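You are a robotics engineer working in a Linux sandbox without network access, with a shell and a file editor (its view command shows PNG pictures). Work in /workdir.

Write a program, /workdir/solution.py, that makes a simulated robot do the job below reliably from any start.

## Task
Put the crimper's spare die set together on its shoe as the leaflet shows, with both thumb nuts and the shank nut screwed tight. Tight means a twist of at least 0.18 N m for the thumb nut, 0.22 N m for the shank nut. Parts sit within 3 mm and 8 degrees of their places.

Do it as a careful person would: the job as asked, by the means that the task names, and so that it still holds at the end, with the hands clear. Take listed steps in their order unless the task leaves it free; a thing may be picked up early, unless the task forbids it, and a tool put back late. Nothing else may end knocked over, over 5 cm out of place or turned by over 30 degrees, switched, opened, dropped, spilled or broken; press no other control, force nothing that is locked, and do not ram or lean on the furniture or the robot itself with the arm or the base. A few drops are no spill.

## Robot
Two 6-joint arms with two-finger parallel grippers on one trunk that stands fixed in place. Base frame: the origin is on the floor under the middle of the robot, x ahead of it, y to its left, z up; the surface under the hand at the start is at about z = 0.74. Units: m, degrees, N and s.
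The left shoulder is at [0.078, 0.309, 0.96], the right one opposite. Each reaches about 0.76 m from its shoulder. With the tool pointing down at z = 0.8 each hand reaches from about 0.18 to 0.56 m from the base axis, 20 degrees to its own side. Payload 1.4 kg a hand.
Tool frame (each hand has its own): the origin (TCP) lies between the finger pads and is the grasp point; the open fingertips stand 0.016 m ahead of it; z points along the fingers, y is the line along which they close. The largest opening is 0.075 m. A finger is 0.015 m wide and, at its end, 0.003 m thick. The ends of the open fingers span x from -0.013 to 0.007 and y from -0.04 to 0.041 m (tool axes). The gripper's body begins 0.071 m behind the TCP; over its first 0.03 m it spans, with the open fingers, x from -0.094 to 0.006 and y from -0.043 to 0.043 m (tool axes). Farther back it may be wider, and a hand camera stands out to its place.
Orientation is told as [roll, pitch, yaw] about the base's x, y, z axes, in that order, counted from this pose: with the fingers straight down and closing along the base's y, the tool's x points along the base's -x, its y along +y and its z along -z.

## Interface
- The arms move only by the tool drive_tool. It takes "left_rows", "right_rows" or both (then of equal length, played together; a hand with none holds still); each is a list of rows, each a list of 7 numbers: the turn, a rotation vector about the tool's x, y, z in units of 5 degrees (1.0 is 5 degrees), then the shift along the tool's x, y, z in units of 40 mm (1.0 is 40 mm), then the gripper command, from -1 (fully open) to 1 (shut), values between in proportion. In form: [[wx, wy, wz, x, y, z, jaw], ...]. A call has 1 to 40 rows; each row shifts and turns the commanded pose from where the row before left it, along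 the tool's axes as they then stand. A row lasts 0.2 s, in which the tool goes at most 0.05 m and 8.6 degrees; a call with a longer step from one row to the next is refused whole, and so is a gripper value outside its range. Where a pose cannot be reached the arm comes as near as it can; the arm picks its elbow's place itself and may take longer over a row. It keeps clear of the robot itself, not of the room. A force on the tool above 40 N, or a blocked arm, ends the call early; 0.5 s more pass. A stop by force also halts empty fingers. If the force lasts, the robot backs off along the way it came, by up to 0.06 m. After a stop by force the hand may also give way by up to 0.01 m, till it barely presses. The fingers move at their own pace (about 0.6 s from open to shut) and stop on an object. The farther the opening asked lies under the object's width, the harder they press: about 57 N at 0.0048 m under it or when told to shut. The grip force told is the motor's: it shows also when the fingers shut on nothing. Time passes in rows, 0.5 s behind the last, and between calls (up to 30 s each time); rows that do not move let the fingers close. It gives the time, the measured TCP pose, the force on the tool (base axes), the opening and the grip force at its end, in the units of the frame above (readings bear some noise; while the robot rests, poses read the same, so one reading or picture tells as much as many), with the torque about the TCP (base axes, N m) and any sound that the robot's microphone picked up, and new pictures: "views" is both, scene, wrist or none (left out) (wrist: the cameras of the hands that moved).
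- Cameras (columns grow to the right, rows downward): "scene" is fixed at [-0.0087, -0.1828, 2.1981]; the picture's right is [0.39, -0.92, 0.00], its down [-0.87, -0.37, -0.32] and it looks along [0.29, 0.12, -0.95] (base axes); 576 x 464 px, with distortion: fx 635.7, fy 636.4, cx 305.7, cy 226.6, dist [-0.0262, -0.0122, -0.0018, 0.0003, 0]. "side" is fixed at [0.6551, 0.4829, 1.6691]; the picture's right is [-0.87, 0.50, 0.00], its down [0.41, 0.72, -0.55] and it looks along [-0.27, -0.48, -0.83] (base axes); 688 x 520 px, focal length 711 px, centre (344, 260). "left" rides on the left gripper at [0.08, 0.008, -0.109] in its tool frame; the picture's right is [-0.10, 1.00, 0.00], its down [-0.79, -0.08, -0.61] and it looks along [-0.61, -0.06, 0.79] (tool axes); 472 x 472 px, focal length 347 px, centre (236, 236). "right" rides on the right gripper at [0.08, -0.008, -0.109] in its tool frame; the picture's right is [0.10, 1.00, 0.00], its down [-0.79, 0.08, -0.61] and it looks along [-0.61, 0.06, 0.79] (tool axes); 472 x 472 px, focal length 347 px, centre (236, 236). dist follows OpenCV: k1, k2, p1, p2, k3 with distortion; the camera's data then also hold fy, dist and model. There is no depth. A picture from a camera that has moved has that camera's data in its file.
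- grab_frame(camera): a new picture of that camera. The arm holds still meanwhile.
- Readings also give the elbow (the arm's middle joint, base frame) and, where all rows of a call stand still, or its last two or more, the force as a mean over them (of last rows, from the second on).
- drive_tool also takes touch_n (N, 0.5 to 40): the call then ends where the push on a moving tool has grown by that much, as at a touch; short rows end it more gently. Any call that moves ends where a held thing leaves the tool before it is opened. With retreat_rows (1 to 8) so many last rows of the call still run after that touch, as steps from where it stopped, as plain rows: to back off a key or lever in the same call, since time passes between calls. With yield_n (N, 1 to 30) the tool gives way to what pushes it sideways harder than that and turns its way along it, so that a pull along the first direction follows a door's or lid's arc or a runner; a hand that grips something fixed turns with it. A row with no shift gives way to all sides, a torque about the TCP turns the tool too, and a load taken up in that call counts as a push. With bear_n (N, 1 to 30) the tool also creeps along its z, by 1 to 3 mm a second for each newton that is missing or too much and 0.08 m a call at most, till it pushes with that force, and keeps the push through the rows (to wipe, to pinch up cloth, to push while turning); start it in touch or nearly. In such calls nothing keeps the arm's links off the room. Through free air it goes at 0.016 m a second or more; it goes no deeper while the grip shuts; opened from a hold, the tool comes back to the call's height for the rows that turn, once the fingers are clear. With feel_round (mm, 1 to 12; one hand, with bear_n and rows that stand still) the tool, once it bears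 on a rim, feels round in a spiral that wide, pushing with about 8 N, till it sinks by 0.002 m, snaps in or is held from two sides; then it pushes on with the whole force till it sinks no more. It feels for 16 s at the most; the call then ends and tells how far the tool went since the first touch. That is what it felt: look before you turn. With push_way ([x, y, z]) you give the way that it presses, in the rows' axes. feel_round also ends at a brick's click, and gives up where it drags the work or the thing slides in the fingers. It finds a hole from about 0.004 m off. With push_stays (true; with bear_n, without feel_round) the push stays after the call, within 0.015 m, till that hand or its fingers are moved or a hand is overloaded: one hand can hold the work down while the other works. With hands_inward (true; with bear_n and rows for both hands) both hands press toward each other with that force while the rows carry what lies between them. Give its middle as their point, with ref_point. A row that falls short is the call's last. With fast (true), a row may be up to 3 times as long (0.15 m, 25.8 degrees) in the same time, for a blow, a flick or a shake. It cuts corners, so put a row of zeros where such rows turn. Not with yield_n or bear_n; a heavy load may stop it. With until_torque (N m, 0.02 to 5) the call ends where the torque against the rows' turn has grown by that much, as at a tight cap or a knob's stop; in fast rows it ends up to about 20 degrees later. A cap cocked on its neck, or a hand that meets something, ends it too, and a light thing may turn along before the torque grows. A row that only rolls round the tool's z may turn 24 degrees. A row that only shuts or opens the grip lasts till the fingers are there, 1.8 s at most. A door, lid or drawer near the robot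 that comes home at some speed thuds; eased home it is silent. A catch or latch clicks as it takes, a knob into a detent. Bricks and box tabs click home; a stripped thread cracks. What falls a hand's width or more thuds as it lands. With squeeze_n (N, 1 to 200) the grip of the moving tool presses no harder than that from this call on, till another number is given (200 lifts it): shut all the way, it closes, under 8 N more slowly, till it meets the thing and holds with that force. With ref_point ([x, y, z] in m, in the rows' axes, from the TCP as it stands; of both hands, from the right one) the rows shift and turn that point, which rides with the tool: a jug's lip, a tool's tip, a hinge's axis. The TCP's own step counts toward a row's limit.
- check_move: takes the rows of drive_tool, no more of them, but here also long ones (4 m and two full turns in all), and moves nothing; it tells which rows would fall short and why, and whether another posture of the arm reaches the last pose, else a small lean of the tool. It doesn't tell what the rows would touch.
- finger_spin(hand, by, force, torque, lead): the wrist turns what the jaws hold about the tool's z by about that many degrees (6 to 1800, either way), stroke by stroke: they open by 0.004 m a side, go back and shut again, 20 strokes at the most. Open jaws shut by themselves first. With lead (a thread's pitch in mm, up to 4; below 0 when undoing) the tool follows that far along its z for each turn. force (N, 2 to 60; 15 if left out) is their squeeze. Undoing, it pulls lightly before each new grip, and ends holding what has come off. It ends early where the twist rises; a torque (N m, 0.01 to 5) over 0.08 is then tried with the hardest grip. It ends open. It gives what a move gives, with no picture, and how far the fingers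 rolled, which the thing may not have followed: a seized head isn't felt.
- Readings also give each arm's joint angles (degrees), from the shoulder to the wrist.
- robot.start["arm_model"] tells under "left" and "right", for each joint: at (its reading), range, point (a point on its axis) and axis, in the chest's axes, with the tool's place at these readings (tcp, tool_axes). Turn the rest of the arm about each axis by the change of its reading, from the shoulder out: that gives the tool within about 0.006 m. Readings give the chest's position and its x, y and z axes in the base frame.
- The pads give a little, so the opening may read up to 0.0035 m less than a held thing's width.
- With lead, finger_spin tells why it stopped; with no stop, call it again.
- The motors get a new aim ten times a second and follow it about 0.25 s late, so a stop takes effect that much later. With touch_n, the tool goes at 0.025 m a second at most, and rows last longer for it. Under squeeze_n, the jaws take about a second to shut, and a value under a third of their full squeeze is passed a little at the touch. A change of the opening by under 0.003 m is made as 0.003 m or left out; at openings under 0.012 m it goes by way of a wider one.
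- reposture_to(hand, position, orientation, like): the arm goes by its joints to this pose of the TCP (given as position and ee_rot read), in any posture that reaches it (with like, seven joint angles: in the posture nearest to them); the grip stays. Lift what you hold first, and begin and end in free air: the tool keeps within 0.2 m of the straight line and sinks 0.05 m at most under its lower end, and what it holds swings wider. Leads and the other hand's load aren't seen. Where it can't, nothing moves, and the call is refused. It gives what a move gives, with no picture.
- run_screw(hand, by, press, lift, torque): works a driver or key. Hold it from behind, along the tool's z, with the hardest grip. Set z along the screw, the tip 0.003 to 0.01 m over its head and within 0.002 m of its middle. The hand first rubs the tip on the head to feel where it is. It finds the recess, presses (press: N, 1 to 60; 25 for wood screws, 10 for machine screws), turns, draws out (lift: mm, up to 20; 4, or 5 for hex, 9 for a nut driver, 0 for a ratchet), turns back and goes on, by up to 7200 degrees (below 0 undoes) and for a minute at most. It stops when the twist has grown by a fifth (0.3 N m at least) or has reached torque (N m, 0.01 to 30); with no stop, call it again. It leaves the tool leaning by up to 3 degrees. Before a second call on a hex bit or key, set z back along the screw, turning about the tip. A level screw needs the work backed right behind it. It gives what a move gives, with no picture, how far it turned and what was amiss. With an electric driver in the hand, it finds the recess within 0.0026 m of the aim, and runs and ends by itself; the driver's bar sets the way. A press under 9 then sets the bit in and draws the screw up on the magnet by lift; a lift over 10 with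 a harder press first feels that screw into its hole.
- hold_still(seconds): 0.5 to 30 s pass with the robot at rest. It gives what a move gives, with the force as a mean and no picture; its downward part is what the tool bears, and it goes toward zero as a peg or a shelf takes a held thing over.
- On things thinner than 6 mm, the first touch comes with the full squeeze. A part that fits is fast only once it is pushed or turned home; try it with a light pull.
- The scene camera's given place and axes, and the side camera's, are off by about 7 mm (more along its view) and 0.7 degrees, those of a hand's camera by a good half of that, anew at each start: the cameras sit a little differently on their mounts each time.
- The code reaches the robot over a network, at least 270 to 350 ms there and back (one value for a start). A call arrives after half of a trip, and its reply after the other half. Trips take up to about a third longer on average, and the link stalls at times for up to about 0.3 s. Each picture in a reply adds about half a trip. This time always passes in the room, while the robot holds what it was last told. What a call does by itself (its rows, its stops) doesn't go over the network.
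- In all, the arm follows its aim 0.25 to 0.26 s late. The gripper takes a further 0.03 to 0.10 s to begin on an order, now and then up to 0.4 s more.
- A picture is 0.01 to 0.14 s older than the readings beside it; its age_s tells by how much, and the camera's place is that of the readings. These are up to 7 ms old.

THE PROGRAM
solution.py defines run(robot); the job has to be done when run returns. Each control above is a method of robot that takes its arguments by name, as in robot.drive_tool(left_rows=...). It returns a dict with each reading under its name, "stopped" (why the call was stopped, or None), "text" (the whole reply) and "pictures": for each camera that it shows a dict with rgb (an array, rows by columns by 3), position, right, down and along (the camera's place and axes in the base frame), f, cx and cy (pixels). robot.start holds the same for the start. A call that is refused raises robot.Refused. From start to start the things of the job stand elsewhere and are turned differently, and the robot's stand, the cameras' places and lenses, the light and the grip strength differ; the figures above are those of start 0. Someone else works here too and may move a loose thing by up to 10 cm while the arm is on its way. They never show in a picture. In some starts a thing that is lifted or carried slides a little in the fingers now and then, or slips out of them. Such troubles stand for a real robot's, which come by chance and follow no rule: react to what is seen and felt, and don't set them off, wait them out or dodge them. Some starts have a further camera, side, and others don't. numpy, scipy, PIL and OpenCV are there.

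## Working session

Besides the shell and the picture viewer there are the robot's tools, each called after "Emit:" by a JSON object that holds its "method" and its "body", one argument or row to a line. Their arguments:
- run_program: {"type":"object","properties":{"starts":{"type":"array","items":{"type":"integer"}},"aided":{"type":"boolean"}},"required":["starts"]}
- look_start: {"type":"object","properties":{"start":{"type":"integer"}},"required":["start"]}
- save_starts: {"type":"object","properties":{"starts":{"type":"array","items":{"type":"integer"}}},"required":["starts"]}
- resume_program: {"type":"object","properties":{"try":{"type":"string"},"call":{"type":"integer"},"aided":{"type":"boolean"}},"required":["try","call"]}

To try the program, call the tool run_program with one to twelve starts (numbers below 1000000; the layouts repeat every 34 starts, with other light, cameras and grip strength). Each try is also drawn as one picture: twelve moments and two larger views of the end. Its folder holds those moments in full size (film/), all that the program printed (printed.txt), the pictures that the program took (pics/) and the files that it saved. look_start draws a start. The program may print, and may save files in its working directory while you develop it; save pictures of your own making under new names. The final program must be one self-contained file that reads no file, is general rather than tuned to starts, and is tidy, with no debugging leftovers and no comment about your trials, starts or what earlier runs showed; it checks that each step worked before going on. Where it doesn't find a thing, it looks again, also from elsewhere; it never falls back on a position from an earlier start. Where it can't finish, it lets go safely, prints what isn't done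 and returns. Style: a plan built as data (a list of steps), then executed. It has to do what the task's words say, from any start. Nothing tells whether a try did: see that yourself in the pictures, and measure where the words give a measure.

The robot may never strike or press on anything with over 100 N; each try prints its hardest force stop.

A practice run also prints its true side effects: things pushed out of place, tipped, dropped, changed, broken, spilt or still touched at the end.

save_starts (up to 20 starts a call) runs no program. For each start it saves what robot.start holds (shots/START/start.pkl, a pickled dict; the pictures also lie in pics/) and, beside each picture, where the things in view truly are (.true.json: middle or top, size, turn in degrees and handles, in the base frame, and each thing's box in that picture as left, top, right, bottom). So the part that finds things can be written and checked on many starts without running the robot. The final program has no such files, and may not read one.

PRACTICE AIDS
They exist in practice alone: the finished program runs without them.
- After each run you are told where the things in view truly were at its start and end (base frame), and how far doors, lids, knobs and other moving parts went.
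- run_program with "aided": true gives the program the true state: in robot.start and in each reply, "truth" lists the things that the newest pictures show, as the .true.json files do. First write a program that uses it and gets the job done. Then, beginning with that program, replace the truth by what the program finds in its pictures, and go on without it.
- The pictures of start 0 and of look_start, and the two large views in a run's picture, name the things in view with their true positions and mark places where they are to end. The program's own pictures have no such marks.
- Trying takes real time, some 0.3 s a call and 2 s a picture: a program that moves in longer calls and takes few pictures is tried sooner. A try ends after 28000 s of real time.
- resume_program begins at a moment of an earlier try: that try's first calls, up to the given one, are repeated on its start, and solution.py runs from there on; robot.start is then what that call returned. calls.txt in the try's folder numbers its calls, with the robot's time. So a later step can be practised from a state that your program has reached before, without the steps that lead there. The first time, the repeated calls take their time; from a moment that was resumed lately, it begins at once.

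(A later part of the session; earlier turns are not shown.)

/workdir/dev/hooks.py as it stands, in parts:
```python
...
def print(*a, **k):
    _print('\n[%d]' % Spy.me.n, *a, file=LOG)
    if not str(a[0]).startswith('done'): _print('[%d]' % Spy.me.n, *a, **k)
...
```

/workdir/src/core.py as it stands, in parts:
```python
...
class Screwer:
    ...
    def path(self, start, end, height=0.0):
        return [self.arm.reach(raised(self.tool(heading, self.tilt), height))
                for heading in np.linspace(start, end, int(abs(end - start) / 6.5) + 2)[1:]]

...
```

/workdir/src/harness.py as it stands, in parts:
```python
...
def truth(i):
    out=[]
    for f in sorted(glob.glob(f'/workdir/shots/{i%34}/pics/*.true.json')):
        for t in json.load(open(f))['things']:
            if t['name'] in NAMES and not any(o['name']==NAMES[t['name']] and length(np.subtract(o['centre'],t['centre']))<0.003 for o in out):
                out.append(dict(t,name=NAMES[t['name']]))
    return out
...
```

```bash
cd /workdir && cat parts/80_worker.py parts/90_plan.py
```

```text
# ------------------------------------------------------------------ handling

class Worker(Scout):
    """Picks parts up and puts them down."""

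    SWING = np.array([0.04, 0, 0, 0, 0.04, 0.06]) * DEG

    @staticmethod
    def rise(arm, mm, pace=0.4):
        """Go straight up as far as the arm reaches."""
        T = forward(arm.side, arm.wanted)
        path = (arm.solve(raised(T, height), 0) for height in np.linspace(0, mm, int(mm / 12) + 2)[1:])
        arm.move(list(itertools.takewhile(lambda q: q is not None, path)), pace)

    def glide(self, arm, target, within, sight):
        """Come down to target(), on a slant so that no joint has to turn back, and centre there."""
        def stage(above):
            return arm.reach(raised(target(), above)) - self.SWING * above

        arm.move([stage(20), stage(13)], 0.5, 0.6)
        sight()
        arm.move([stage(6)], 0.4, 0.5)
        arm.move([stage(0)], 0.4)
        sight()
        self.centre(arm, target, within)

    @staticmethod
    def centre(arm, target, within):
        for _ in range(4):
            miss = (apply(target(), arm.tip) - apply(arm.pose, arm.tip))[:2]
            if length(miss) < within * MM:
                break
            arm.inch(miss)

    @staticmethod
    def descend(arm, target, height):
        """Bring the open fingers from height mm above target() down to it."""
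        arm.move([arm.reach(backed(target(), each)) for each in np.linspace(height, 2, 3)[1:]], 0.4)
        for _ in range(4):
            left = gap(arm.pose, target())[2] / MM
            if abs(left) < 1.2:
                break
            arm.move([arm.reach(raised(forward(arm.side, arm.wanted), -np.clip(left, -3, 3)))], 0.4)

    def approach(self, part, hold, within):
        """Bring the hand down to a hold, guided by pictures; fingers that are shut may hide the part."""
        arm, world, planned = hold.arm, self.world, part.pose
        in_part = hold.turn @ hold.grip.T

        def target():
            return part.pose @ in_part

        def sight():
            world.look(arm)
            step = gap(part.pose, planned)
            if hold.opening and not part.match or length(step[:3]) > 15 * MM or length(step[3:]) > 12 * DEG:
                raise Trouble(f"the {part.kind.name} is not where it was")

        fingertips = apply(target(), hand_at(hold.opening))[:, 2].min()
        clear = (apply(part.pose, part.shape.corners)[:, 2].max() - fingertips) / MM + 3
        self.travel(arm, arm.reach(raised(backed(target(), clear), 30)))
        arm.opening = hold.opening
        sight()
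        self.glide(arm, lambda: backed(target(), clear), within, sight)
        self.descend(arm, target, clear)

    def pick(self, part, hold):
        self.approach(part, hold, min((hold.opening / MM - hold.grip.pinch.width) / 6, 1.5))
        part.T = part.T @ hold.turn
        self.grasp(hold.arm, part, hold.grip.pinch)
        self.rise(hold.arm, 40)
        self.check_hold(hold.arm)

    def shove(self, part):
        hold, part.pushed = Shover(self.world, part).best()
        dev('\nSHOVE', part.kind.name, hold.arm.side, part.middle * 1000, 'by', part.pushed / MM, 'cost', float(hold.cost))
        arm, arm.opening = hold.arm, hold.opening
        self.approach(part, hold, 1.0)
        start = forward(arm.side, arm.wanted)
        arm.move([arm.reach(shifted(*part.pushed * share) @ start) for share in np.linspace(0, 1, 6)[1:]], 0.2)
        self.world.put(part, shifted(*part.pushed) @ part.pose, spread(10, 10))
        self.rise(arm, 40)

    def grasp(self, arm, part, pinch):
        """Shut the fingers on a part, which squares it up between them."""
        arm.pinch, spare = pinch, arm.opening
        arm.drive(arm.relax() + arm.pause() + arm.fingers(0.0) + arm.pause(2), squeeze_n=200)
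        if not arm.gripping or arm.width / MM > pinch.width + 2:
            arm.drive(arm.fingers(spare) + arm.pause(2))
            raise Trouble(f"the {part.kind.name} is not between the fingers")
        T = invert(arm.pose) @ part.pose
        centre = np.array(pinch.centre) * MM
        across = np.cross(Y, np.cross(T[:3, 2], Y)) if pinch.round else Y
        now = T[:3, 2] if pinch.round else T[:3, :3] @ pinch.axis
        R = rotation(np.cross(now, across / length(across))) @ T[:3, :3]
        T = pose(R, apply(T, centre) * (1, 0, 1) - R @ centre)
        self.world.filter.attach(part, arm.joints, T, recast(spread((0.8, 0.3, 0.8), (0.7, 1, 0.7)), lever=-R @ centre))
        arm.held = part

    def check_hold(self, arm):
        """Look how the part sits in the fingers."""
        for _ in range(2):
            if arm.gripping:
                self.world.look(arm)
                if arm.held.match:
                    return
        raise Trouble(f"the {arm.held.kind.name} has slipped")

    def release(self, arm, opening):
        part, rows = arm.held, arm.relax()
        self.world.put(part, part.pose, spread(1.5, 2))
        arm.held = None
        arm.drive(rows + arm.fingers(opening) + arm.pause(2))

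    @staticmethod
    def stir(arm, T, radius, push):
        """Rows that circle once about T, pressing lightly."""
        angles = np.linspace(0, 2.5 * np.pi, 11)
        circle = [shifted(*(radius * MM * np.array([np.cos(a), np.sin(a)]))) @ T for a in angles] if radius else []
        return arm.rows([arm.reach(U) for U in [T, *circle, T]], 0.3, push) + arm.pause()

    def work_in(self, arm, target, lowest, radii):
        """Press the held part down to lowest mm above target(), stirring it where it sticks; gives its height."""
        def height():
            return gap(arm.pose, target())[2] / MM

        for radius in radii:
            before = np.inf
            while lowest + 1 < height() < before - 1.5:
                before = height()
                arm.drive(self.stir(arm, raised(target(), max(before - 7, lowest - 3)), radius, 1.0))
                dev('in', radius, height())
        return height()

    def place(self, seat, hold):
        """Bring the held part over its seat and down into it, and let go."""
        arm, part = hold.arm, hold.arm.held
        planned = part.T[:3, 2]

        def target():
            return seat.pose @ hold.turn @ invert(part.T)

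        def sight():
            self.check_hold(arm)
            if length(part.T[:3, 2] - planned) > 12 * DEG:
                raise Trouble(f"the {part.kind.name} has turned in the fingers")

        self.travel(arm, arm.reach(raised(target(), seat.entry + 27)))
        sight()
        for _ in range(4):
            self.glide(arm, lambda: raised(target(), seat.entry + 3.5), seat.play, sight)
            dev('over', gap(arm.pose, target()) / U6)
            height = self.work_in(arm, target, hold.drop, (0, 2, 3.5) if seat.entry else (0, 0))
            if height < max(seat.sunk, hold.drop + 1):
                break
            arm.drive(arm.relax())
            self.rise(arm, seat.entry + 16 - height)
        else:
            raise Trouble(f"the {part.kind.name} does not go in")
        self.release(arm, hold.opening)
        doubt = spread((0.7, 0.7, 4), (1.5, 1.5, 3)) if seat.entry else spread((2, 2, 0.5), (0.5, 0.5, 3))
        self.world.put(part, seat.pose @ hold.turn, doubt)
        self.rise(arm, 40)
        self.world.look(arm)

    def transfer(self, part, goal, waiting=()):
        """Take a part to goal or to the next stop on its way there.

        If that cannot be, a part that hinders it is moved, or else it is looked at afresh and then pushed.
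        """
        self.inspect(part, [])
        planner = Planner(self.world, part)
        try:
            hold, seat = planner.first_transfer(goal)
        except Blocked:
            other = in_the_way(self.world, part, goal, (*waiting, part))
            if other:
                return self.transfer(other, None, (*waiting, part))
            if not self.world.mishaps:
                self.shove(part)
            part.known, self.world.mishaps = False, []
            return
        dev_plan(self, part, hold, seat is goal)
        self.pick(part, hold)
        seat, hold = planner.placing(hold.arm, seat)
        dev_plan(self, part, hold, seat is goal)
        self.place(seat, hold)

    def set_down(self, arm):
        """Lower what the arm holds onto free table by touch, however it sits in the fingers."""
        part = arm.held
        seat, hold = Planner(self.world, part).placing(arm, None)
        T = seat.pose @ hold.turn @ invert(part.T)
        self.travel(arm, arm.reach(raised(T, 30)))
        self.work_in(arm, lambda: T, -10, (0, 0))
        self.release(arm, hold.opening)
        part.known = False

    def recover(self):
        """Get the hands empty and up, after whatever went wrong.

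        Fingers that have lost a part may have shut on what it was to go over, and must not carry that off.
        """
        for arm in list(self.busy):
            arm.drive(arm.relax() + arm.pause())
            aloft = self.world.terrain().clearance(apply(arm.pose, Z[None] * FINGERTIP * MM)) > 3
            if arm.held and (arm.gripping or aloft and arm.width > 2 * MM):
                self.set_down(arm)
            elif arm.held:
                below = arm.held.pose
                self.world.put(arm.held, raised(below, (TABLE - below[2, 3]) / MM), spread(30, 30))
                arm.held.known, arm.held = False, None
            if arm.opening < arm.width - 2 * MM:
                arm.drive(arm.fingers(arm.width + 12 * MM) + arm.pause(2))
            self.rise(arm, 40)


# ------------------------------------------------------------------ the job

@dataclass
class Step:
    """Seat a part at a point (mm) of the shoe or the plate, and screw it tight if a torque (N m) is given."""
    task: str
    part: Kind
    on: Kind
    at: tuple
    entry: float
    sunk: float
    drops: tuple = (0,)
    play: float = 1.0
    torque: float = 0.0

    @property
    def T(self):
        return shifted(*np.array(self.at) * MM)


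SIDES = (("left", -1), ("right", 1))
PLAN = [
    Step("die block in its pocket", BLOCK, SHOE, (0, DIE_LINE, 18), entry=6, sunk=2.5, play=0.7),
    *(Step(f"clamp on the {side} stud", CLAMP, SHOE, (sign * STUD_OFFSET, DIE_LINE, 24), entry=19, sunk=12, drops=(0, 8))
      for side, sign in SIDES),
    *(Step(f"thumb nut tight on the {side} stud", THUMB_NUT, SHOE, (sign * STUD_OFFSET, DIE_LINE, 34),
           entry=9, sunk=6.2, drops=(4.5,), torque=0.33) for side, sign in SIDES),
    Step("stop pin in the front hole", PIN, SHOE, (0, PIN_LINE, 11), entry=13, sunk=4, play=0.7),
    *(Step(f"pillar in the {side} hole", PILLAR, SHOE, (sign * PILLAR_OFFSET, DIE_LINE, 4), entry=20, sunk=4)
      for side, sign in SIDES),
    *(Step(f"spring over the {side} pillar", SPRING, SHOE, (sign * PILLAR_OFFSET, DIE_LINE, 24),
           entry=73, sunk=20, drops=(0, 10)) for side, sign in SIDES),
    Step("punch plate on the pillars", PLATE, SHOE, (0, DIE_LINE, 69), entry=28, sunk=6),
    Step("punch through the boss", PUNCH, PLATE, (0, 0, -17), entry=37, sunk=5),
    Step("shank nut tight on the boss", SHANK_NUT, PLATE, (0, 0, 12), entry=18, sunk=9, drops=(6,), torque=0.45),
]


class Fitter(Worker):
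    """Carries out the steps of the plan."""

    TRIES = 16
    OVER_SHOE = Shape(9).block((-97, 97), (-43, 43), (SHOE_TOP, 150))
    upset = False

    def fetch_early(self):
        """Bring out a part that those before it in the plan would wall in; tells whether there is none."""
        world, ghosts, before = self.world, [], {}
        places = {SHOE: world.shoe.pose}
        for step in PLAN:
            before[step.part] = list(ghosts)
            places[step.part] = places[step.on] @ step.T
            ghosts.append(Thing(step.part, places[step.part]))
        self.search()
        for part in world.loose():
            if length(part.middle - world.shoe.middle) < 0.2 and walled_in(world, part, before[part.kind]):
                self.transfer(part, None)
                return False
        return True

    def sits(self, part, seat, above):
        """Whether the part is down in its seat, at most above mm too high; in doubt it is looked at from other sides."""
        earlier = [arm.pose for arm in self.busy]
        for look in range(3):
            if look:
                self.world.unsettle(part, 3)
                self.inspect(part, earlier)
            aside, height, angle = part.kind.miss(part.pose, seat.pose)
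            dev('sits', aside, height, angle)
            if aside > 6 or abs(height) > 15:
                break
            if part.match and -2.5 < height < above and angle < 7.5:
                return True
        return False

    def advance(self, step, seat):
        """Bring a step one move nearer to its end; tells whether it is done."""
        self.search(step.part, seat)
        parts = [part for part in self.world.known([step.part]) if part.seat in (None, seat)]
        if not parts:
            raise Lost(f"the {step.part.name} is not to be found")
        part = min(parts, key=lambda part: length(part.middle - seat.pose[:3, 3]))
        for other in self.world.loose():
            if other is not part and self.OVER_SHOE.contains(apply(other.T, other.shape.points)).any():
                self.transfer(other, None)
                return False
        if not part.seat and not self.sits(part, seat, step.sunk + 2 if step.torque else 2.5):
            self.transfer(part, seat)
            return False
        if step.torque:
            Screwer(self, part, seat).tighten(step.torque)
            if not self.sits(part, seat, 2.5):
                raise Trouble(f"the {step.part.name} is tight but not down")
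        part.seat = seat
        return True

    def carry_out(self, step):
        seat = Seat(self.world.all(step.on)[0], step.T, step.entry, step.sunk, step.drops, step.play)
        self.persist(step.task, partial(self.advance, step, seat))

    def persist(self, task, move):
        """Make move after move until the task is done, recovering from those that fail."""
        trouble = Trouble("it does not come to an end")
        for _ in range(self.TRIES):
            try:
                if self.upset:
                    self.recover()
                    self.upset = False
                if move():
                    return
            except Lost:
                raise
            except (Trouble, self.world.robot.Refused) as error:
                self.upset, trouble = True, error
                self.world.mishaps += [(arm, arm.pose) for arm in self.busy]
                print(f"{task}: {error}")
        raise trouble


def run(robot):
    fitter, left = Fitter(robot), list(PLAN)
    try:
        fitter.survey()
        with suppress(Trouble, robot.Refused):
            fitter.persist("making room", fitter.fetch_early)
        while left:
            fitter.carry_out(left[0])
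            print("done:", left.pop(0).task)
    except (Trouble, robot.Refused) as error:
        print(f"Stopped, because {error}.  Not done: {'; '.join(step.task for step in left)}.")
    try:
        fitter.recover()
        fitter.park()
    except (Trouble, robot.Refused) as error:
        print(f"The hands could not be put away, because {error}.")
```

```bash
cd /workdir && cat tmp/fn.py tmp/ov.py tmp/zoom.py tmp/lg.py dev/hooks.py dev/drops.py src/harness.py src/runs.py
```

```text
"""thorough finder on the pictures of a run: run first last"""
import os; os.environ['OMP_NUM_THREADS']=os.environ['OPENBLAS_NUM_THREADS']='1'
import sys; sys.path.insert(0,'/workdir/src')
from harness import *
cv2.setNumThreads(1)
from multiprocessing import Pool
run=sys.argv[1]; S=runs.load(run)
def job(n):
    s=S[n]; p=runs.picture(s); w=world(int(run.split('_')[1]),s); f=Finder(w,p,w.scene,True); log=[]
    core.dev_find=lambda fi,find,thing,trust: log.append('%s%s %.2f/%.2f %s t%.0f'%('*' if thing else '',find.kind.name,find.trust,find.match.support,np.round(apply(fi.camera.pose@find.match.T,find.kind.middle),3),np.degrees(np.arccos((fi.camera.pose@find.match.T)[2,2])))) if find.trust>.3 else None
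    t=time.time(); odd=f.unexplained(); pat=f.patches(odd); f.discover(PARTS,.6)
    im=p.rgb.copy(); im[odd]=im[odd]//2+np.array([127,0,127],np.uint8); cv2.imwrite('/workdir/tmp/odd_%d.png'%n,im[::-1,::-1,::-1])
    return '%d %.0fs patches %d '%(n,time.time()-t,len(pat))+'; '.join(log)
if __name__=='__main__':
    ns=[n for n in S if int(sys.argv[2])<=n<=int(sys.argv[3]) and S[n]['side']!='scene'] if len(sys.argv)==4 else list(map(int,sys.argv[2].split(',')))
    with Pool(2) as P:
        for r in P.map(job,ns,1): print(r)
"""montage of cropped overlays: args run_start:call ... ; -b x0,y0,x1,y1 crop (in 944 px), -c cols, -s scale; call -> nearest earlier overlay"""
import sys,glob,cv2,numpy as np
a=sys.argv[1:]; opt={'-b':'250,330,730,810','-c':'4','-s':'1'}; items=[]
while a:
    x=a.pop(0)
    if x in opt: opt[x]=a.pop(0)
    else:
        run,calls=x.split(':')
        for c in calls.split(','): items.append((run,int(c)))
x0,y0,x1,y1=map(int,opt['-b'].split(',')); ims=[]
for run,c in items:
    fs=[f for f in sorted(glob.glob('/workdir/runs/%s_start%s/ov_*.jpg'%tuple(run.split('_')))) if int(f[-8:-4])<=c]
    im=cv2.imread(fs[-1])[y0:y1,x0:x1]; s=float(opt['-s']); im=cv2.resize(im,(int((x1-x0)*s),int((y1-y0)*s)),interpolation=cv2.INTER_AREA)
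    cv2.putText(im,run+' '+fs[-1][-8:-4],(4,16),0,.55,(0,255,255),2); ims.append(im)
n=int(opt['-c']); ims+=[ims[0]*0]*(-len(ims)%n)
cv2.imwrite('/workdir/tmp/m.png',np.vstack([np.hstack(ims[i:i+n]) for i in range(0,len(ims),n)]))
"""zoom on a thing of a kind (the loose/unknown one nearest to a place) : kind x,y,z run:calls ... ; raw above, overlay below"""
import sys; sys.path.insert(0,'/workdir/src')
from harness import *
kind=KINDS[sys.argv[1]]; tiles=[]; N=260
for a in sys.argv[2:]:
    if ':' not in a: place=np.array(list(map(float,a.split(',')))); continue
    run,calls=a.split(':'); S=runs.load(run)
    for c in map(int,calls.split(',')):
        s=S[max(k for k in S if k<=c)]; p=runs.picture(s); back=invert(s['camera'])
        T=min((T for name,known,T,sup in s['things'] if name==kind.name),key=lambda T:length(apply(T,kind.middle)-place))
        mid=apply(back,place); u,v=p.project(mid); r=max(2.2*kind.radius,0.03)*p.focal[0]/mid[2]; k=N/2/r
        M=np.array([[-k,0,N/2+k*u],[0,-k,N/2+k*v]]); im=cv2.warpAffine(p.rgb,M,(N,N),flags=cv2.INTER_CUBIC); ov=im.copy()
        for x,y in p.project(apply(back@T,p.visible(kind.shape,back@T)[:,:3]))@M[:,:2].T+M[:,2]: cv2.circle(ov,(int(round(x)),int(round(y))),1,(255,0,0),-1)
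        cv2.putText(im,'%s %d'%(run,s['n']),(3,14),0,.5,(255,255,0),1); tiles.append(np.vstack([im,ov]))
tiles+=[tiles[0]*0]*(-len(tiles)%6)
cv2.imwrite('/workdir/tmp/m.png',np.vstack([np.hstack(tiles[i:i+6]) for i in range(0,len(tiles),6)])[...,::-1])
import sys,re,glob
d=glob.glob('/workdir/runs/%s_start%s'%tuple(sys.argv[1].split('_')))[0]
t=open(d+'/dev.txt').read(); t=re.sub(r"\n   !! call \d+ \w+  \{'stops so far[^}]*\}\n",'',t); t=re.sub(r'\n+','\n',t); t=re.sub(r'\[ +','[',t); t=re.sub(r' +',' ',t)
t=re.sub(r'; the commanded pose[ a-z]*','',t).replace('(the readings are from after the stop)','')
t=re.sub(r"\n !! call (\d+) drive_tool stopped in row (\d+) \(\w+ hand\): the torque grew[^\n]*\n",r' T\2 ',t)
t=re.sub(r'; ([wu]) -?[\d.]+ (-?\d+)\.\d',r' \1\2',t)
a,b=(int(sys.argv[2]),int(sys.argv[3])) if len(sys.argv)>3 else (0,10**9); w=int(sys.argv[4]) if len(sys.argv)>4 else 400; n=0
skip=sys.argv[5] if len(sys.argv)>5 else None
for l in t.split('\n'):
    m=re.match(r'\[(\d+)\]| !! call (\d+)',l)
    if m: n=int(m.group(1) or m.group(2))
    if a<=n<=b and not (skip and re.match(skip,l)): print(l[:w])
# ---- development hooks (never part of the final program)
import sys, pickle, time, traceback
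sys.path.insert(0, '/workdir/src')
import show
np.set_printoptions(linewidth=220, suppress=True, precision=2)
LOG = open('dev.txt', 'w', buffering=1)
_print = print
def print(*a, **k):
    _print('\n[%d]' % Spy.me.n, *a, file=LOG)
    if not str(a[0]).startswith('done'): _print('[%d]' % Spy.me.n, *a, **k)
class Spy:
    def __init__(s, robot):
        Spy.me = s; s.truth = None; s._r = robot; s.start = robot.start; s.Refused = robot.Refused; s.n = 0; s.t = 0; s.log = open('log.pkl', 'wb'); pickle.dump(('start', {}, {k: v for k, v in robot.start.items() if k != 'pictures'}), s.log)
    def __getattr__(s, name):
        f = getattr(s._r, name)
        def call(**kw):
            r = f(**kw); s.n += 1; s.truth = r.get('truth', getattr(s, 'truth', None)) if name == 'grab_frame' else getattr(s, 'truth', None); s.t = r.get('t', s.t)
            pickle.dump((name, kw, {k: v for k, v in r.items() if k != 'pictures'}), s.log); s.log.flush()
            odd = {k: v for k, v in r.items() if k not in ('t', 'text', 'pictures', 'truth', 'taken', 'stopped') and not k.endswith(('_position', '_ee_rot', '_contact_force', '_wrist_torque', '_width', '_grip_force', 'joint angles', '_elbow', 'mean force', 'z of')) and not k.startswith(('chest', 'stop'))}
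            if r.get('stopped') or odd: _print('\n   !! call', s.n, name, (r.get('stopped') or '')[:90], odd, file=LOG)
            return r
        return call
SNAPS = []
def snapshot(world, picture, camera, side):
    back = invert(camera.pose); n = world.robot.n
    items = [(t.shape, back @ t.pose, (0, 255, 0) if t.match else (255, 0, 255) if t.known else (255, 0, 0), world.in_front_of(t.shape, back @ t.pose, camera, t)) for t in world.things if t.seen]
    im = show.draw(picture, items, 2, flip=side != 'scene', text='%d %s' % (n, side))
    cv2.imwrite('ov_%04d.jpg' % n, im[..., ::-1], [1, 80])
    snap = dict(n=n, side=side, camera=camera.pose, mount=camera.T, width=next((a.width for a in world.arms if a.side == side), 0), things=[(t.kind.name, t.known, t.pose, t.match.support if t.match else None) for t in world.things], seated=[bool(t.seat) for t in world.things], held=[t.parent not in (None, world.shoe) for t in world.things], seen=[t.seen for t in world.things], joints=[(a.joints.terms.copy(), a.joints.reading.copy()) for a in world.arms])
    with open('snaps.pkl', 'ab') as f: pickle.dump(snap, f)
_look = World.look
def look_and_draw(self, arm):
    before = [t.known for t in self.things]
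    picture = _look(self, arm); snapshot(self, picture, arm.camera, arm.side)
    for t, k in zip(self.things, before):
        if k and not t.known: dev('\n[%d] FORGOT' % self.robot.n, t.kind.name)
    return picture
World.look = look_and_draw
_discover = Finder.discover
def discover_and_draw(self, kinds, support):
    before = [t.known for t in self.world.things]; _discover(self, kinds, support)
    if before != [t.known for t in self.world.things]:
        snapshot(self.world, self.picture, self.camera, next((a.side for a in self.world.arms if a.camera is self.camera), 'scene'))
Finder.discover = discover_and_draw
U6 = np.repeat([MM, DEG], 3)
def dev(tag, *a):
    _print(tag, *[('%.1f' % x if isinstance(x, float) else np.round(x, 1) if isinstance(x, np.ndarray) else x) for x in a], end='; ', file=LOG)
def dev_find(finder, find, thing, trust):
    T = finder.camera.pose @ find.match.T
    if find.trust > trust - 0.07: _print('\n[%d] %s %s %.2f/%.2f at %s tilt %.0f' % (Spy.me.n, 'FOUND' if thing and find.trust > trust else 'weak ' if thing else 'extra', find.kind.name, find.trust, find.match.support, np.round(apply(T, find.kind.middle), 3).tolist(), np.degrees(np.arccos(np.clip(T[2, 2], -1, 1)))), end=' ', file=LOG)
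def dev_plan(w, part, hold, direct):
    arm = hold.arm
    if arm.held: dev('\n[%d] place' % Spy.me.n, 'direct' if direct else 'via', 'cost', float(hold.cost), 'drop', hold.drop, 'width', arm.width / MM, 'slid', gap(part.T, w.nominal) / U6)
    else:
        tool = part.pose @ hold.turn @ hold.grip.T; w.nominal = invert(hold.grip.T)
        dev('\n[%d] t=%d PICK' % (Spy.me.n, Spy.me.t), part.kind.name, arm.side, 'direct' if direct else 'via', 'tilt %.0f' % (np.arctan2(-tool[2, 0], -tool[2, 2]) / DEG), 'cost', float(hold.cost), 'opening', hold.opening / MM)
_run = run
PROFILE = False
cv2.setNumThreads(1)
def run(robot):
    import cProfile; t = time.process_time(); pr = cProfile.Profile() if PROFILE else None
    if pr: pr.enable()
    _run(Spy(robot)); _print('cpu %.0f' % (time.process_time() - t))
    if pr: pr.dump_stats('prof')

_discover_at = Finder.discover_at
def discover_at_and_draw(self, kind, T):
    before = [t.known for t in self.world.things]; _discover_at(self, kind, T)
    if before != [t.known for t in self.world.things]:
        dev('(at)'); snapshot(self.world, self.picture, self.camera, next((a.side for a in self.world.arms if a.camera is self.camera), 'scene'))
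Finder.discover_at = discover_at_and_draw
# ---- injected slips, no screwing
import os
LUCK = np.random.default_rng(int(os.getcwd().split('start')[-1]) if 'start' in os.getcwd() else 0)
FUSE, DROPPED = [None], {}
_grasp = Worker.grasp
def grasp(self, arm, part, pinch):
    _grasp(self, arm, part, pinch)
    FUSE[0] = int(LUCK.integers(4, 36)) if LUCK.random() < (0.12 if DROPPED.get(part) else 0.5) else None
Worker.grasp = grasp
_attempt = Arm.attempt
def attempt(self, rows, **options):
    if not self.held or FUSE[0] is None or any(row[6] < 0.99 for row in rows): return _attempt(self, rows, **options)
    if FUSE[0] >= len(rows) or FUSE[0] > 36:
        FUSE[0] -= len(rows); return _attempt(self, rows, **options)
    k, FUSE[0] = FUSE[0], None; DROPPED[self.held] = True
    wide = float(1 - 2 * min(self.width + 0.008, 0.075) / 0.075)
    rows = rows[:k] + [row[:6] + [wide] for row in (rows[k:] + [[0.0] * 7] * 2)[:2]] + [[0.0] * 6 + [wide], [0.0] * 6 + [1.0], [0.0] * 7]
    rows[-1][6] = 1.0
    _attempt(self, rows)
    for arm in self.pair: arm.note(self.reply); arm._start_afresh()
    self.make_sure()
    dev('\n[%d] t=%d DROP' % (Spy.me.n, Spy.me.t), self.held.kind.name, str(np.round(self.held.middle, 3)), 'width', self.width / MM)
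    return 'the held thing was let fall'
Arm.attempt = attempt
Screwer.__init__ = Screwer.tighten = lambda *a: None
_sits = Fitter.sits
Fitter.sits = lambda self, part, seat, above: _sits(self, part, seat, max(above, seat.sunk + 2) if part.kind in (THUMB_NUT, SHANK_NUT) else above)
import sys, pickle, json, glob, time
sys.path.insert(0,'/workdir/src')
import core, runs, show
from core import *
core.dev=core.dev_find=lambda *a,**k:None
NAMES={'die block':'die block','die clamp':'clamp','guide pillar':'pillar','die spring':'spring','strip stop pin':'stop pin','punch plate':'punch plate','curling punch':'punch','thumb nut':'thumb nut','shank nut':'shank nut','pin holder':'holder','die parts board':'board','plate rest':'rest','box of die springs':'carton','leaflet':'leaflet'}
class R: pass
_starts={}
def start(i):
    i%=34
    if i not in _starts: _starts[i]=pickle.load(open(f'/workdir/shots/{i}/start.pkl','rb'))
    return _starts[i]
def truth(i):
    out=[]
    for f in sorted(glob.glob(f'/workdir/shots/{i%34}/pics/*.true.json')):
        for t in json.load(open(f))['things']:
            if t['name'] in NAMES and not any(o['name']==NAMES[t['name']] and length(np.subtract(o['centre'],t['centre']))<0.003 for o in out):
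                out.append(dict(t,name=NAMES[t['name']]))
    return out
def world(i,s=None,keep=lambda name:True):
    r=R(); r.start=start(i); w=World(r)
    if s is None: return w
    for t,(name,known,T,sup) in zip(w.things,s['things']):
        if known and keep(name): w.put(t,T,spread(.3,.1))
    w.filter.attach(w.scene,None,s['camera'],spread(.3,.05))
    return w
RUNS19=[1,4,5,6,8,13,21,22,27,29,31,33]
KINDS={k.name:k for k in FIXTURES+PARTS}
_al={}
def aligned(i,run='019'):
    """truth moved into the run's own frame (rigid fit on board, holder)"""
    if (i,run) not in _al:
        S=runs.load('%s_%d'%(run,i)); s=S[max(S)]; tr=truth(i); A=[];B=[]
        for name,known,T,sup in s['things']:
            ts=[t for t in tr if t['name']==name]
            if known and ts and name in('board','holder','rest'): A.append(ts[0]['centre'][:2]); B.append(T[:2,3])
        A,B=np.array(A),np.array(B); a,b=A-A.mean(0),B-B.mean(0)
        th=np.arctan2((a[:,0]*b[:,1]-a[:,1]*b[:,0]).sum(),(a*b).sum()+1e-9); Rm=rotation(Z*th)[:2,:2]
        _al[i,run]=[dict(t,centre=[*(Rm@(t['centre'][:2]-A.mean(0))+B.mean(0)),t['centre'][2]]) for t in tr]
    return _al[i,run]
_W={}
def layout(i):
    """the world of a layout as a survey found it (tmp/worlds.pkl)"""
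    if not _W: _W.update(pickle.load(open('/workdir/tmp/worlds.pkl','rb')))
    r=R(); r.start=start(i); f=Fitter(r); w=f.world; f.margin=20
    for t,(name,known,T) in zip(w.things,_W[i%34]):
        if known: w.put(t,T,spread(.3,.1))
    return f,w
import glob, json, pickle, sys, cv2, numpy as np
sys.path.insert(0,'/workdir/src')
from core import *
def folder(run): return glob.glob('/workdir/runs/%s*'%run)[0] if '_' not in run else '/workdir/runs/%s_start%s'%tuple(run.split('_'))
def stream(path):
    f=open(path,'rb'); out=[]
    while True:
        try: out.append(pickle.load(f))
        except EOFError: return out
def log(run): return stream(folder(run)+'/log.pkl')
def load(run):
    d=folder(run); snaps=stream(d+'/snaps.pkl')
    if isinstance(snaps[0],list): snaps=snaps[0]
    files=sorted([f for f in glob.glob(d+'/pics/*.png') if not f.split('/')[-1].startswith('000_')],key=lambda f:int(f.split('/')[-1].split('_')[0]))
    calls=[n for n,c in enumerate(log(run)) if c[0]=='grab_frame']; byn=dict(zip(calls,files)); out={}
    for s in snaps:
        if s['n'] in byn: s['file']=byn[s['n']]; out[s['n']]=s
    return out
def picture(s):
    j=json.load(open(s['file'][:-4]+'.json')); j['rgb']=cv2.imread(s['file'])[...,::-1].copy()
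    p=Picture(j)
    if s['side'] in('left','right'): p.free=~p.silhouette(fingers_shape(s['width']),invert(s['mount']),2)
    return p
```

```bash
cd /workdir && python tmp/lg.py 044_354 60 140 260 | head -40; python tmp/zoom.py "spring" 0.766,0.34,0.757 044_354:101,121,728,878; python - <<'E'
import sys; sys.path.insert(0,'src')
from harness import *
for t in truth(354): print(t['name'],np.round(t['centre'],3))
E
```

```text
[62] extra thumb nut 0.44/0.49 at [0.579, -0.376, 0.752] tilt 92 
[64] extra punch 0.53/0.62 at [0.566, -0.366, 0.766] tilt 0 
[66] extra punch 0.45/0.64 at [0.564, -0.349, 0.767] tilt 0 
[101] weak spring 0.45/0.61 at [0.775, 0.331, 0.76] tilt 0 
[107] extra thumb nut 0.54/0.67 at [0.572, 0.26, 0.787] tilt 5 
[111] weak spring 0.47/0.63 at [0.775, 0.333, 0.76] tilt 0 
[121] weak spring 0.51/0.64 at [0.772, 0.333, 0.76] tilt 0 sits 201.2 -18.1 41.3; 
die block [ 0.314 -0.082  0.751]
clamp [0.532 0.155 0.745]
pillar [0.492 0.325 0.794]
spring [0.766 0.34  0.762]
clamp [ 0.351 -0.006  0.745]
pillar [0.492 0.235 0.794]
spring [0.576 0.254 0.762]
stop pin [0.366 0.318 0.753]
punch plate [ 0.645 -0.35   0.76 ]
punch [0.303 0.003 0.763]
thumb nut [0.57  0.053 0.747]
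thumb nut [ 0.38  -0.396  0.747]
shank nut [ 0.59  -0.113  0.757]
board [ 0.422 -0.245  0.744]
holder [0.452 0.28  0.754]
rest [ 0.564 -0.312  0.747]
```

View /workdir/tmp/m.png

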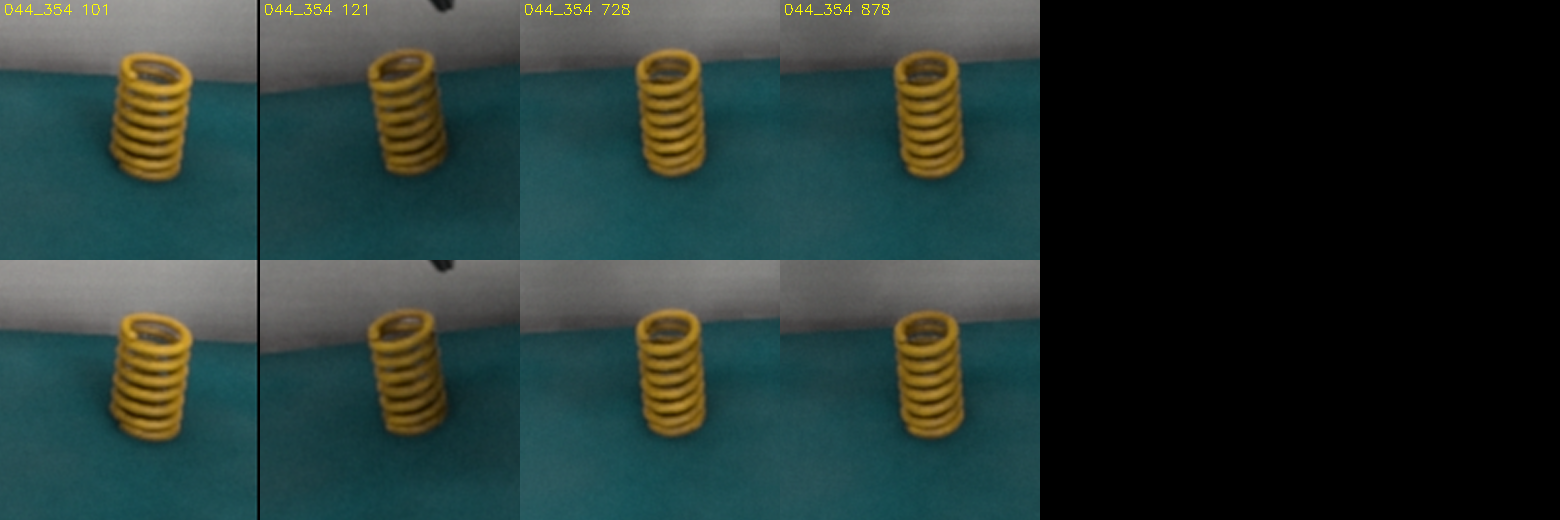

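```bash
cd /workdir && cat parts/20_shapes.py | sed -n 1,213p
```

```text
# ------------------------------------------------------------------ shapes

class Solid:
    """A convex body."""

    def __init__(self, corners):
        self.corners = np.array(corners, float) * MM
        hull = ConvexHull(self.corners)
        self.planes, self.triangles = np.unique(hull.equations.round(7), axis=0), self.corners[hull.simplices]

    def skin(self, spacing):
        """Points all over the surface, about spacing mm apart."""
        points = []
        for triangle in self.triangles:
            steps = int(np.linalg.norm(triangle - np.roll(triangle, 1, axis=0), axis=1).max() / MM / spacing * 2) + 1
            shares = [(i, j, steps - i - j) for i in range(steps + 1) for j in range(steps + 1 - i)]
            points.append(np.array(shares) @ triangle / steps)
        points = np.vstack(points)
        return np.vstack([self.corners, points[np.unique(np.round(points / MM / spacing), axis=0, return_index=True)[1]]])

    def contains(self, points, depth=0.0):
        return (points @ self.planes[:, :3].T + self.planes[:, 3] < -depth).all(axis=1)

    def crossed(self, eye, points, grown):
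        """Which sight lines from eye to points pass through the body."""
        room = grown - self.planes[:, :3] @ eye - self.planes[:, 3]
        rate = (points - eye) @ self.planes[:, :3].T + 1e-12
        reach = room / rate
        enters = np.where(rate < 0, reach, 0).max(axis=1)
        leaves = np.where(rate > 0, reach, 1).min(axis=1)
        return enters < np.minimum(leaves, 1)


class Shape:
    """Edges to look for in pictures, and solids that hide things and are in the way.  Built in mm.

    Clarity is the share of the edges that can be expected to show, roughness how far the true ones stray from them.
    """

    def __init__(self, spacing, clarity=1.0, roughness=0.0):
        self.spacing, self.clarity, self.roughness = spacing, clarity, roughness
        self.edges, self.flanks, self.solids = [], [], []
        self.samples = np.zeros((0, 10))

    def _edge(self, points, tangents, facing=0.0):
        """An edge that is sunk into the solid shows only from the side that its slope is facing."""
        number = np.full(len(points), len(self.edges))
        self.edges.append(points)
        self.samples = np.vstack([self.samples, np.c_[points * MM, tangents + 0 * points, number, facing + 0 * points]])
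        return self

    def line(self, *corners, facing=0.0):
        for a, b in zip(np.array(corners[:-1], float), np.array(corners[1:], float)):
            count = max(2, round(length(b - a) / self.spacing))
            self._edge(a + np.outer((np.arange(count) + 0.5) / count, b - a), (b - a) / length(b - a), facing)
        return self

    def loop(self, corners):
        return self.line(*corners, corners[0])

    def ring(self, radius, z, x=0, y=0, sunk=0):
        angles = np.linspace(0, 2 * np.pi, max(14, int(2 * np.pi * radius / min(self.spacing, 2))), endpoint=False)
        outward = np.c_[np.cos(angles), np.sin(angles), 0 * angles]
        return self._edge(radius * outward + (x, y, z - sunk), np.cross(Z, outward), sunk * Z - abs(sunk) * outward)

    def hole(self, radius, chamfer, z, x=0, y=0):
        """Both rims of a hole's mouth; the chamfer is negative in a face that looks down."""
        return self.ring(radius + abs(chamfer), z, x, y).ring(radius, z, x, y, chamfer)

    def solid(self, corners):
        self.solids.append(Solid(corners))
        return self

    def block(self, xs, ys, zs):
        return self.solid(list(itertools.product(xs, ys, zs)))

    def box(self, xs, ys, zs):
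        corners = [(xs[0], ys[0]), (xs[1], ys[0]), (xs[1], ys[1]), (xs[0], ys[1])]
        for z in zs:
            self.loop([(x, y, z) for x, y in corners])
        for x, y in corners:
            self.line((x, y, zs[0]), (x, y, zs[1]))
        return self.block(xs, ys, zs)

    def round_solid(self, profile, x=0, y=0):
        angles = np.linspace(0, 2 * np.pi, 24, endpoint=False)
        return self.solid([(x + radius * np.cos(a), y + radius * np.sin(a), z) for a in angles for radius, z in profile])

    def lathe(self, *profile, x=0, y=0):
        """A convex round body, from corners (radius, z) that go from its foot up."""
        for radius, z in profile:
            self.ring(radius, z, x, y)
        for (radius, low), (other, high) in zip(profile, profile[1:]):
            if radius == other:
                heights = np.arange(low + 0.5, high, min(self.spacing, 2))
                self.flanks.append((np.array([x, y]) * MM, radius * MM, heights * MM))
        return self.round_solid(profile, x, y)

    @cached_property
    def corners(self):
        return np.vstack([solid.corners for solid in self.solids])

    @cached_property
    def points(self):
        return self.skin(6)

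    def skin(self, spacing):
        return np.vstack([solid.skin(spacing) for solid in self.solids])

    def contains(self, points, depth=0.0):
        return np.any([solid.contains(points, depth) for solid in self.solids], axis=0)

    def hides(self, eye, points, grown):
        hidden = np.zeros(len(points), bool)
        for solid in self.solids:
            hidden |= solid.crossed(eye, points, grown)
        return hidden

    def outline(self, eye):
        """Rows of point, tangent and edge number, for the edges that show from eye."""
        rows = [self.samples]
        for centre, radius, heights in self.flanks:
            towards = eye[:2] - centre
            half = np.arccos(min(1.0, radius / length(towards)))
            for sign in (-1, 1):
                angle = np.arctan2(towards[1], towards[0]) + sign * half
                x, y = centre + radius * np.array([np.cos(angle), np.sin(angle)])
                rows.append([(x, y, z, 0, 0, 1, len(self.edges) + len(rows), 0, 0, 0) for z in heights])
        rows = np.vstack(rows)
        faced = ((eye - rows[:, :3]) * rows[:, 7:]).sum(axis=1) >= 0
        return rows[faced & ~self.hides(eye, rows[:, :3] + rows[:, 7:] * MM, -0.12 * MM)]


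def shoe_shape():
    shape = Shape(3).box((-100, 100), (-46, 46), (0, SHOE_TOP)).hole(4.3, 1, SHOE_TOP, 0, PIN_LINE)
    corners = np.array([(-1, -1, 0), (1, -1, 0), (1, 1, 0), (-1, 1, 0), (-1, -1, 0)])
    shape.line(*(corners * (21.4, 19.4, 0) + (0, DIE_LINE, SHOE_TOP)))
    for ends in np.stack([corners[:-1], corners[1:]], axis=1):
        shape.line(*(ends * (20.4, 18.4, 0) + (0, DIE_LINE, SHOE_TOP - 1)), facing=Z - ends.mean(axis=0))
    for sign in (-1, 1):
        shape.hole(8.15, 1, SHOE_TOP, sign * PILLAR_OFFSET, DIE_LINE)
        shape.lathe((3, SHOE_TOP), (3, STUD_TOP - 1), (2, STUD_TOP), x=sign * STUD_OFFSET, y=DIE_LINE)
        shape.block((sign * 100, sign * 122), (-11, 11), (0, 11))
    return shape


def block_shape():
    half = [(20, 0), (20, 5.6), (12, 5.6), (12, 23), (3.7, 23), (3.7, 18)]
    profile = half + [(-x, z) for x, z in half[::-1]]
    shape = Shape(1.8).block((-20, 20), (-18, 18), (0, 5.6)).block((-12, 12), (-18, 18), (0, 18))
    for sign in (-1, 1):
        shape.loop([(x, sign * 18, z) for x, z in profile]).block((sign * 3.7, sign * 12), (-18, 18), (0, 23))
    for x, z in profile:
        shape.line((x, -18, z), (x, 18, z))
    return shape


def plate_shape():
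    shape = Shape(3).box((-96, 96), (-20, 20), (0, 12)).lathe((10.1, 12), (10.1, 20)).hole(5.3, 0.9, 20)
    return shape.hole(8.5, 0.5, 12, -PILLAR_OFFSET).hole(8.5, 0.5, 12, PILLAR_OFFSET)


def rest_shape():
    shape = Shape(3, 0.9).box((-70, 70), (-12, 12), (0, 6))
    return shape.box((-52, -36), (-28, 28), (0, 14)).box((36, 52), (-28, 28), (0, 14))


def leaflet_shape():
    face = [(-210, 0, 2), (210, 0, 2), (210, 148, 265), (-210, 148, 265)]
    return Shape(6).loop(face).solid(face + [(x, y, 0) for x in (-210, 210) for y in (0, 190)])


def fingers_shape(width):
    """The fingers in the tool's frame at this opening, as the hand's camera sees them."""
    shape = Shape(2.5).block((-20, 9), (-90, 90), (-100, -55))
    for sign in (-1, 1):
        face = width / MM / 2 + 0.7
        inner = [(x, sign * face, z) for x, z in ((-9.5, 12.3), (-16.8, 6), (-28.5, -12), (-41, -32))]
        outer = [(7, sign * (face + y), z) for y, z in ((1.8, 13.3), (5.8, -10), (14.3, -32))]
        root = [(7, sign * face, -58), (7, sign * (face + 32), -58), (-70, sign * face, -58)]
        shape.line(*inner).line((7, sign * face, 13.3), *outer)
        shape.solid(inner[:3] + outer[:2] + [(7, sign * face, 13.3), (7, sign * face, -12)])
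        shape.solid(inner[2:] + outer[1:] + [(7, sign * face, -10)] + root)
    return shape


SHOE_TOP, STUD_TOP, DIE_LINE, PIN_LINE, STUD_OFFSET, PILLAR_OFFSET = 24, 43, 6, -31, 31, 76
SHOE_FACE = Shape(9).block((-97, 97), (-43, 43), (SHOE_TOP - 1, SHOE_TOP))
LEAFLET_FACE = np.array([(x, 148 * up, 265 * up) for x in range(-195, 196, 15) for up in (0.05, 0.2, 0.5, 0.9)]) * MM
LEAFLET_FOOT = np.array([(x, -15, 0) for x in range(-195, 196, 15)]
                        + [(x, 0.56 * z, z) for x in (-225, 225) for z in range(0, 141, 20)]) * MM
SHAPES = {
    "shoe": shoe_shape(),
    "leaflet": leaflet_shape(),
    "holder": Shape(4).box((-75, 75), (-65, 65), (0, 28)),
    "board": Shape(4).box((-105, 105), (-75, 75), (0, 8)),
    "rest": rest_shape(),
    "carton": Shape(5).box((-70, 70), (-50, 50), (0, 60)),
    "die block": block_shape(),
    "clamp": Shape(1.5).box((-18, 18), (-14, 14), (0, 10)).hole(3.3, 0.8, 10).hole(3.3, -0.8, 0),
    "thumb nut": Shape(1.5, 0.92).lathe((8, 0), (8, 4)).lathe((8, 4), (12.3, 5.5), (12.3, 13.4), (11.8, 14))
                                 .ring(3.6, 0).ring(3.2, 14),
    "stop pin": Shape(1, 0.95).lathe((2.8, 0), (4, 1.2), (4, 13)).lathe((7, 13), (7, 26), (6.1, 27)),
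    "pillar": Shape(2).lathe((6, 0), (8, 2.5), (8, 90.5), (6, 93)),
    "spring": Shape(1.5, roughness=1.5).lathe((12.8, 2), (12.8, 43)).ring(9, 2).ring(9, 43),
    "punch plate": plate_shape(),
    "punch": Shape(1.2, 0.82).lathe((2.8, 0), (2.8, 10)).lathe((2.8, 10), (4.9, 14), (4.9, 37))
                       .lathe((8, 37), (8, 46.2), (7.2, 47)),
    "shank nut": Shape(1.5, 0.86).lathe((15.8, 0), (17, 1.3), (17, 21), (15, 23)).lathe((7.9, 23), (7.9, 42), (7, 43))
                           .ring(12.8, 0),
}
```

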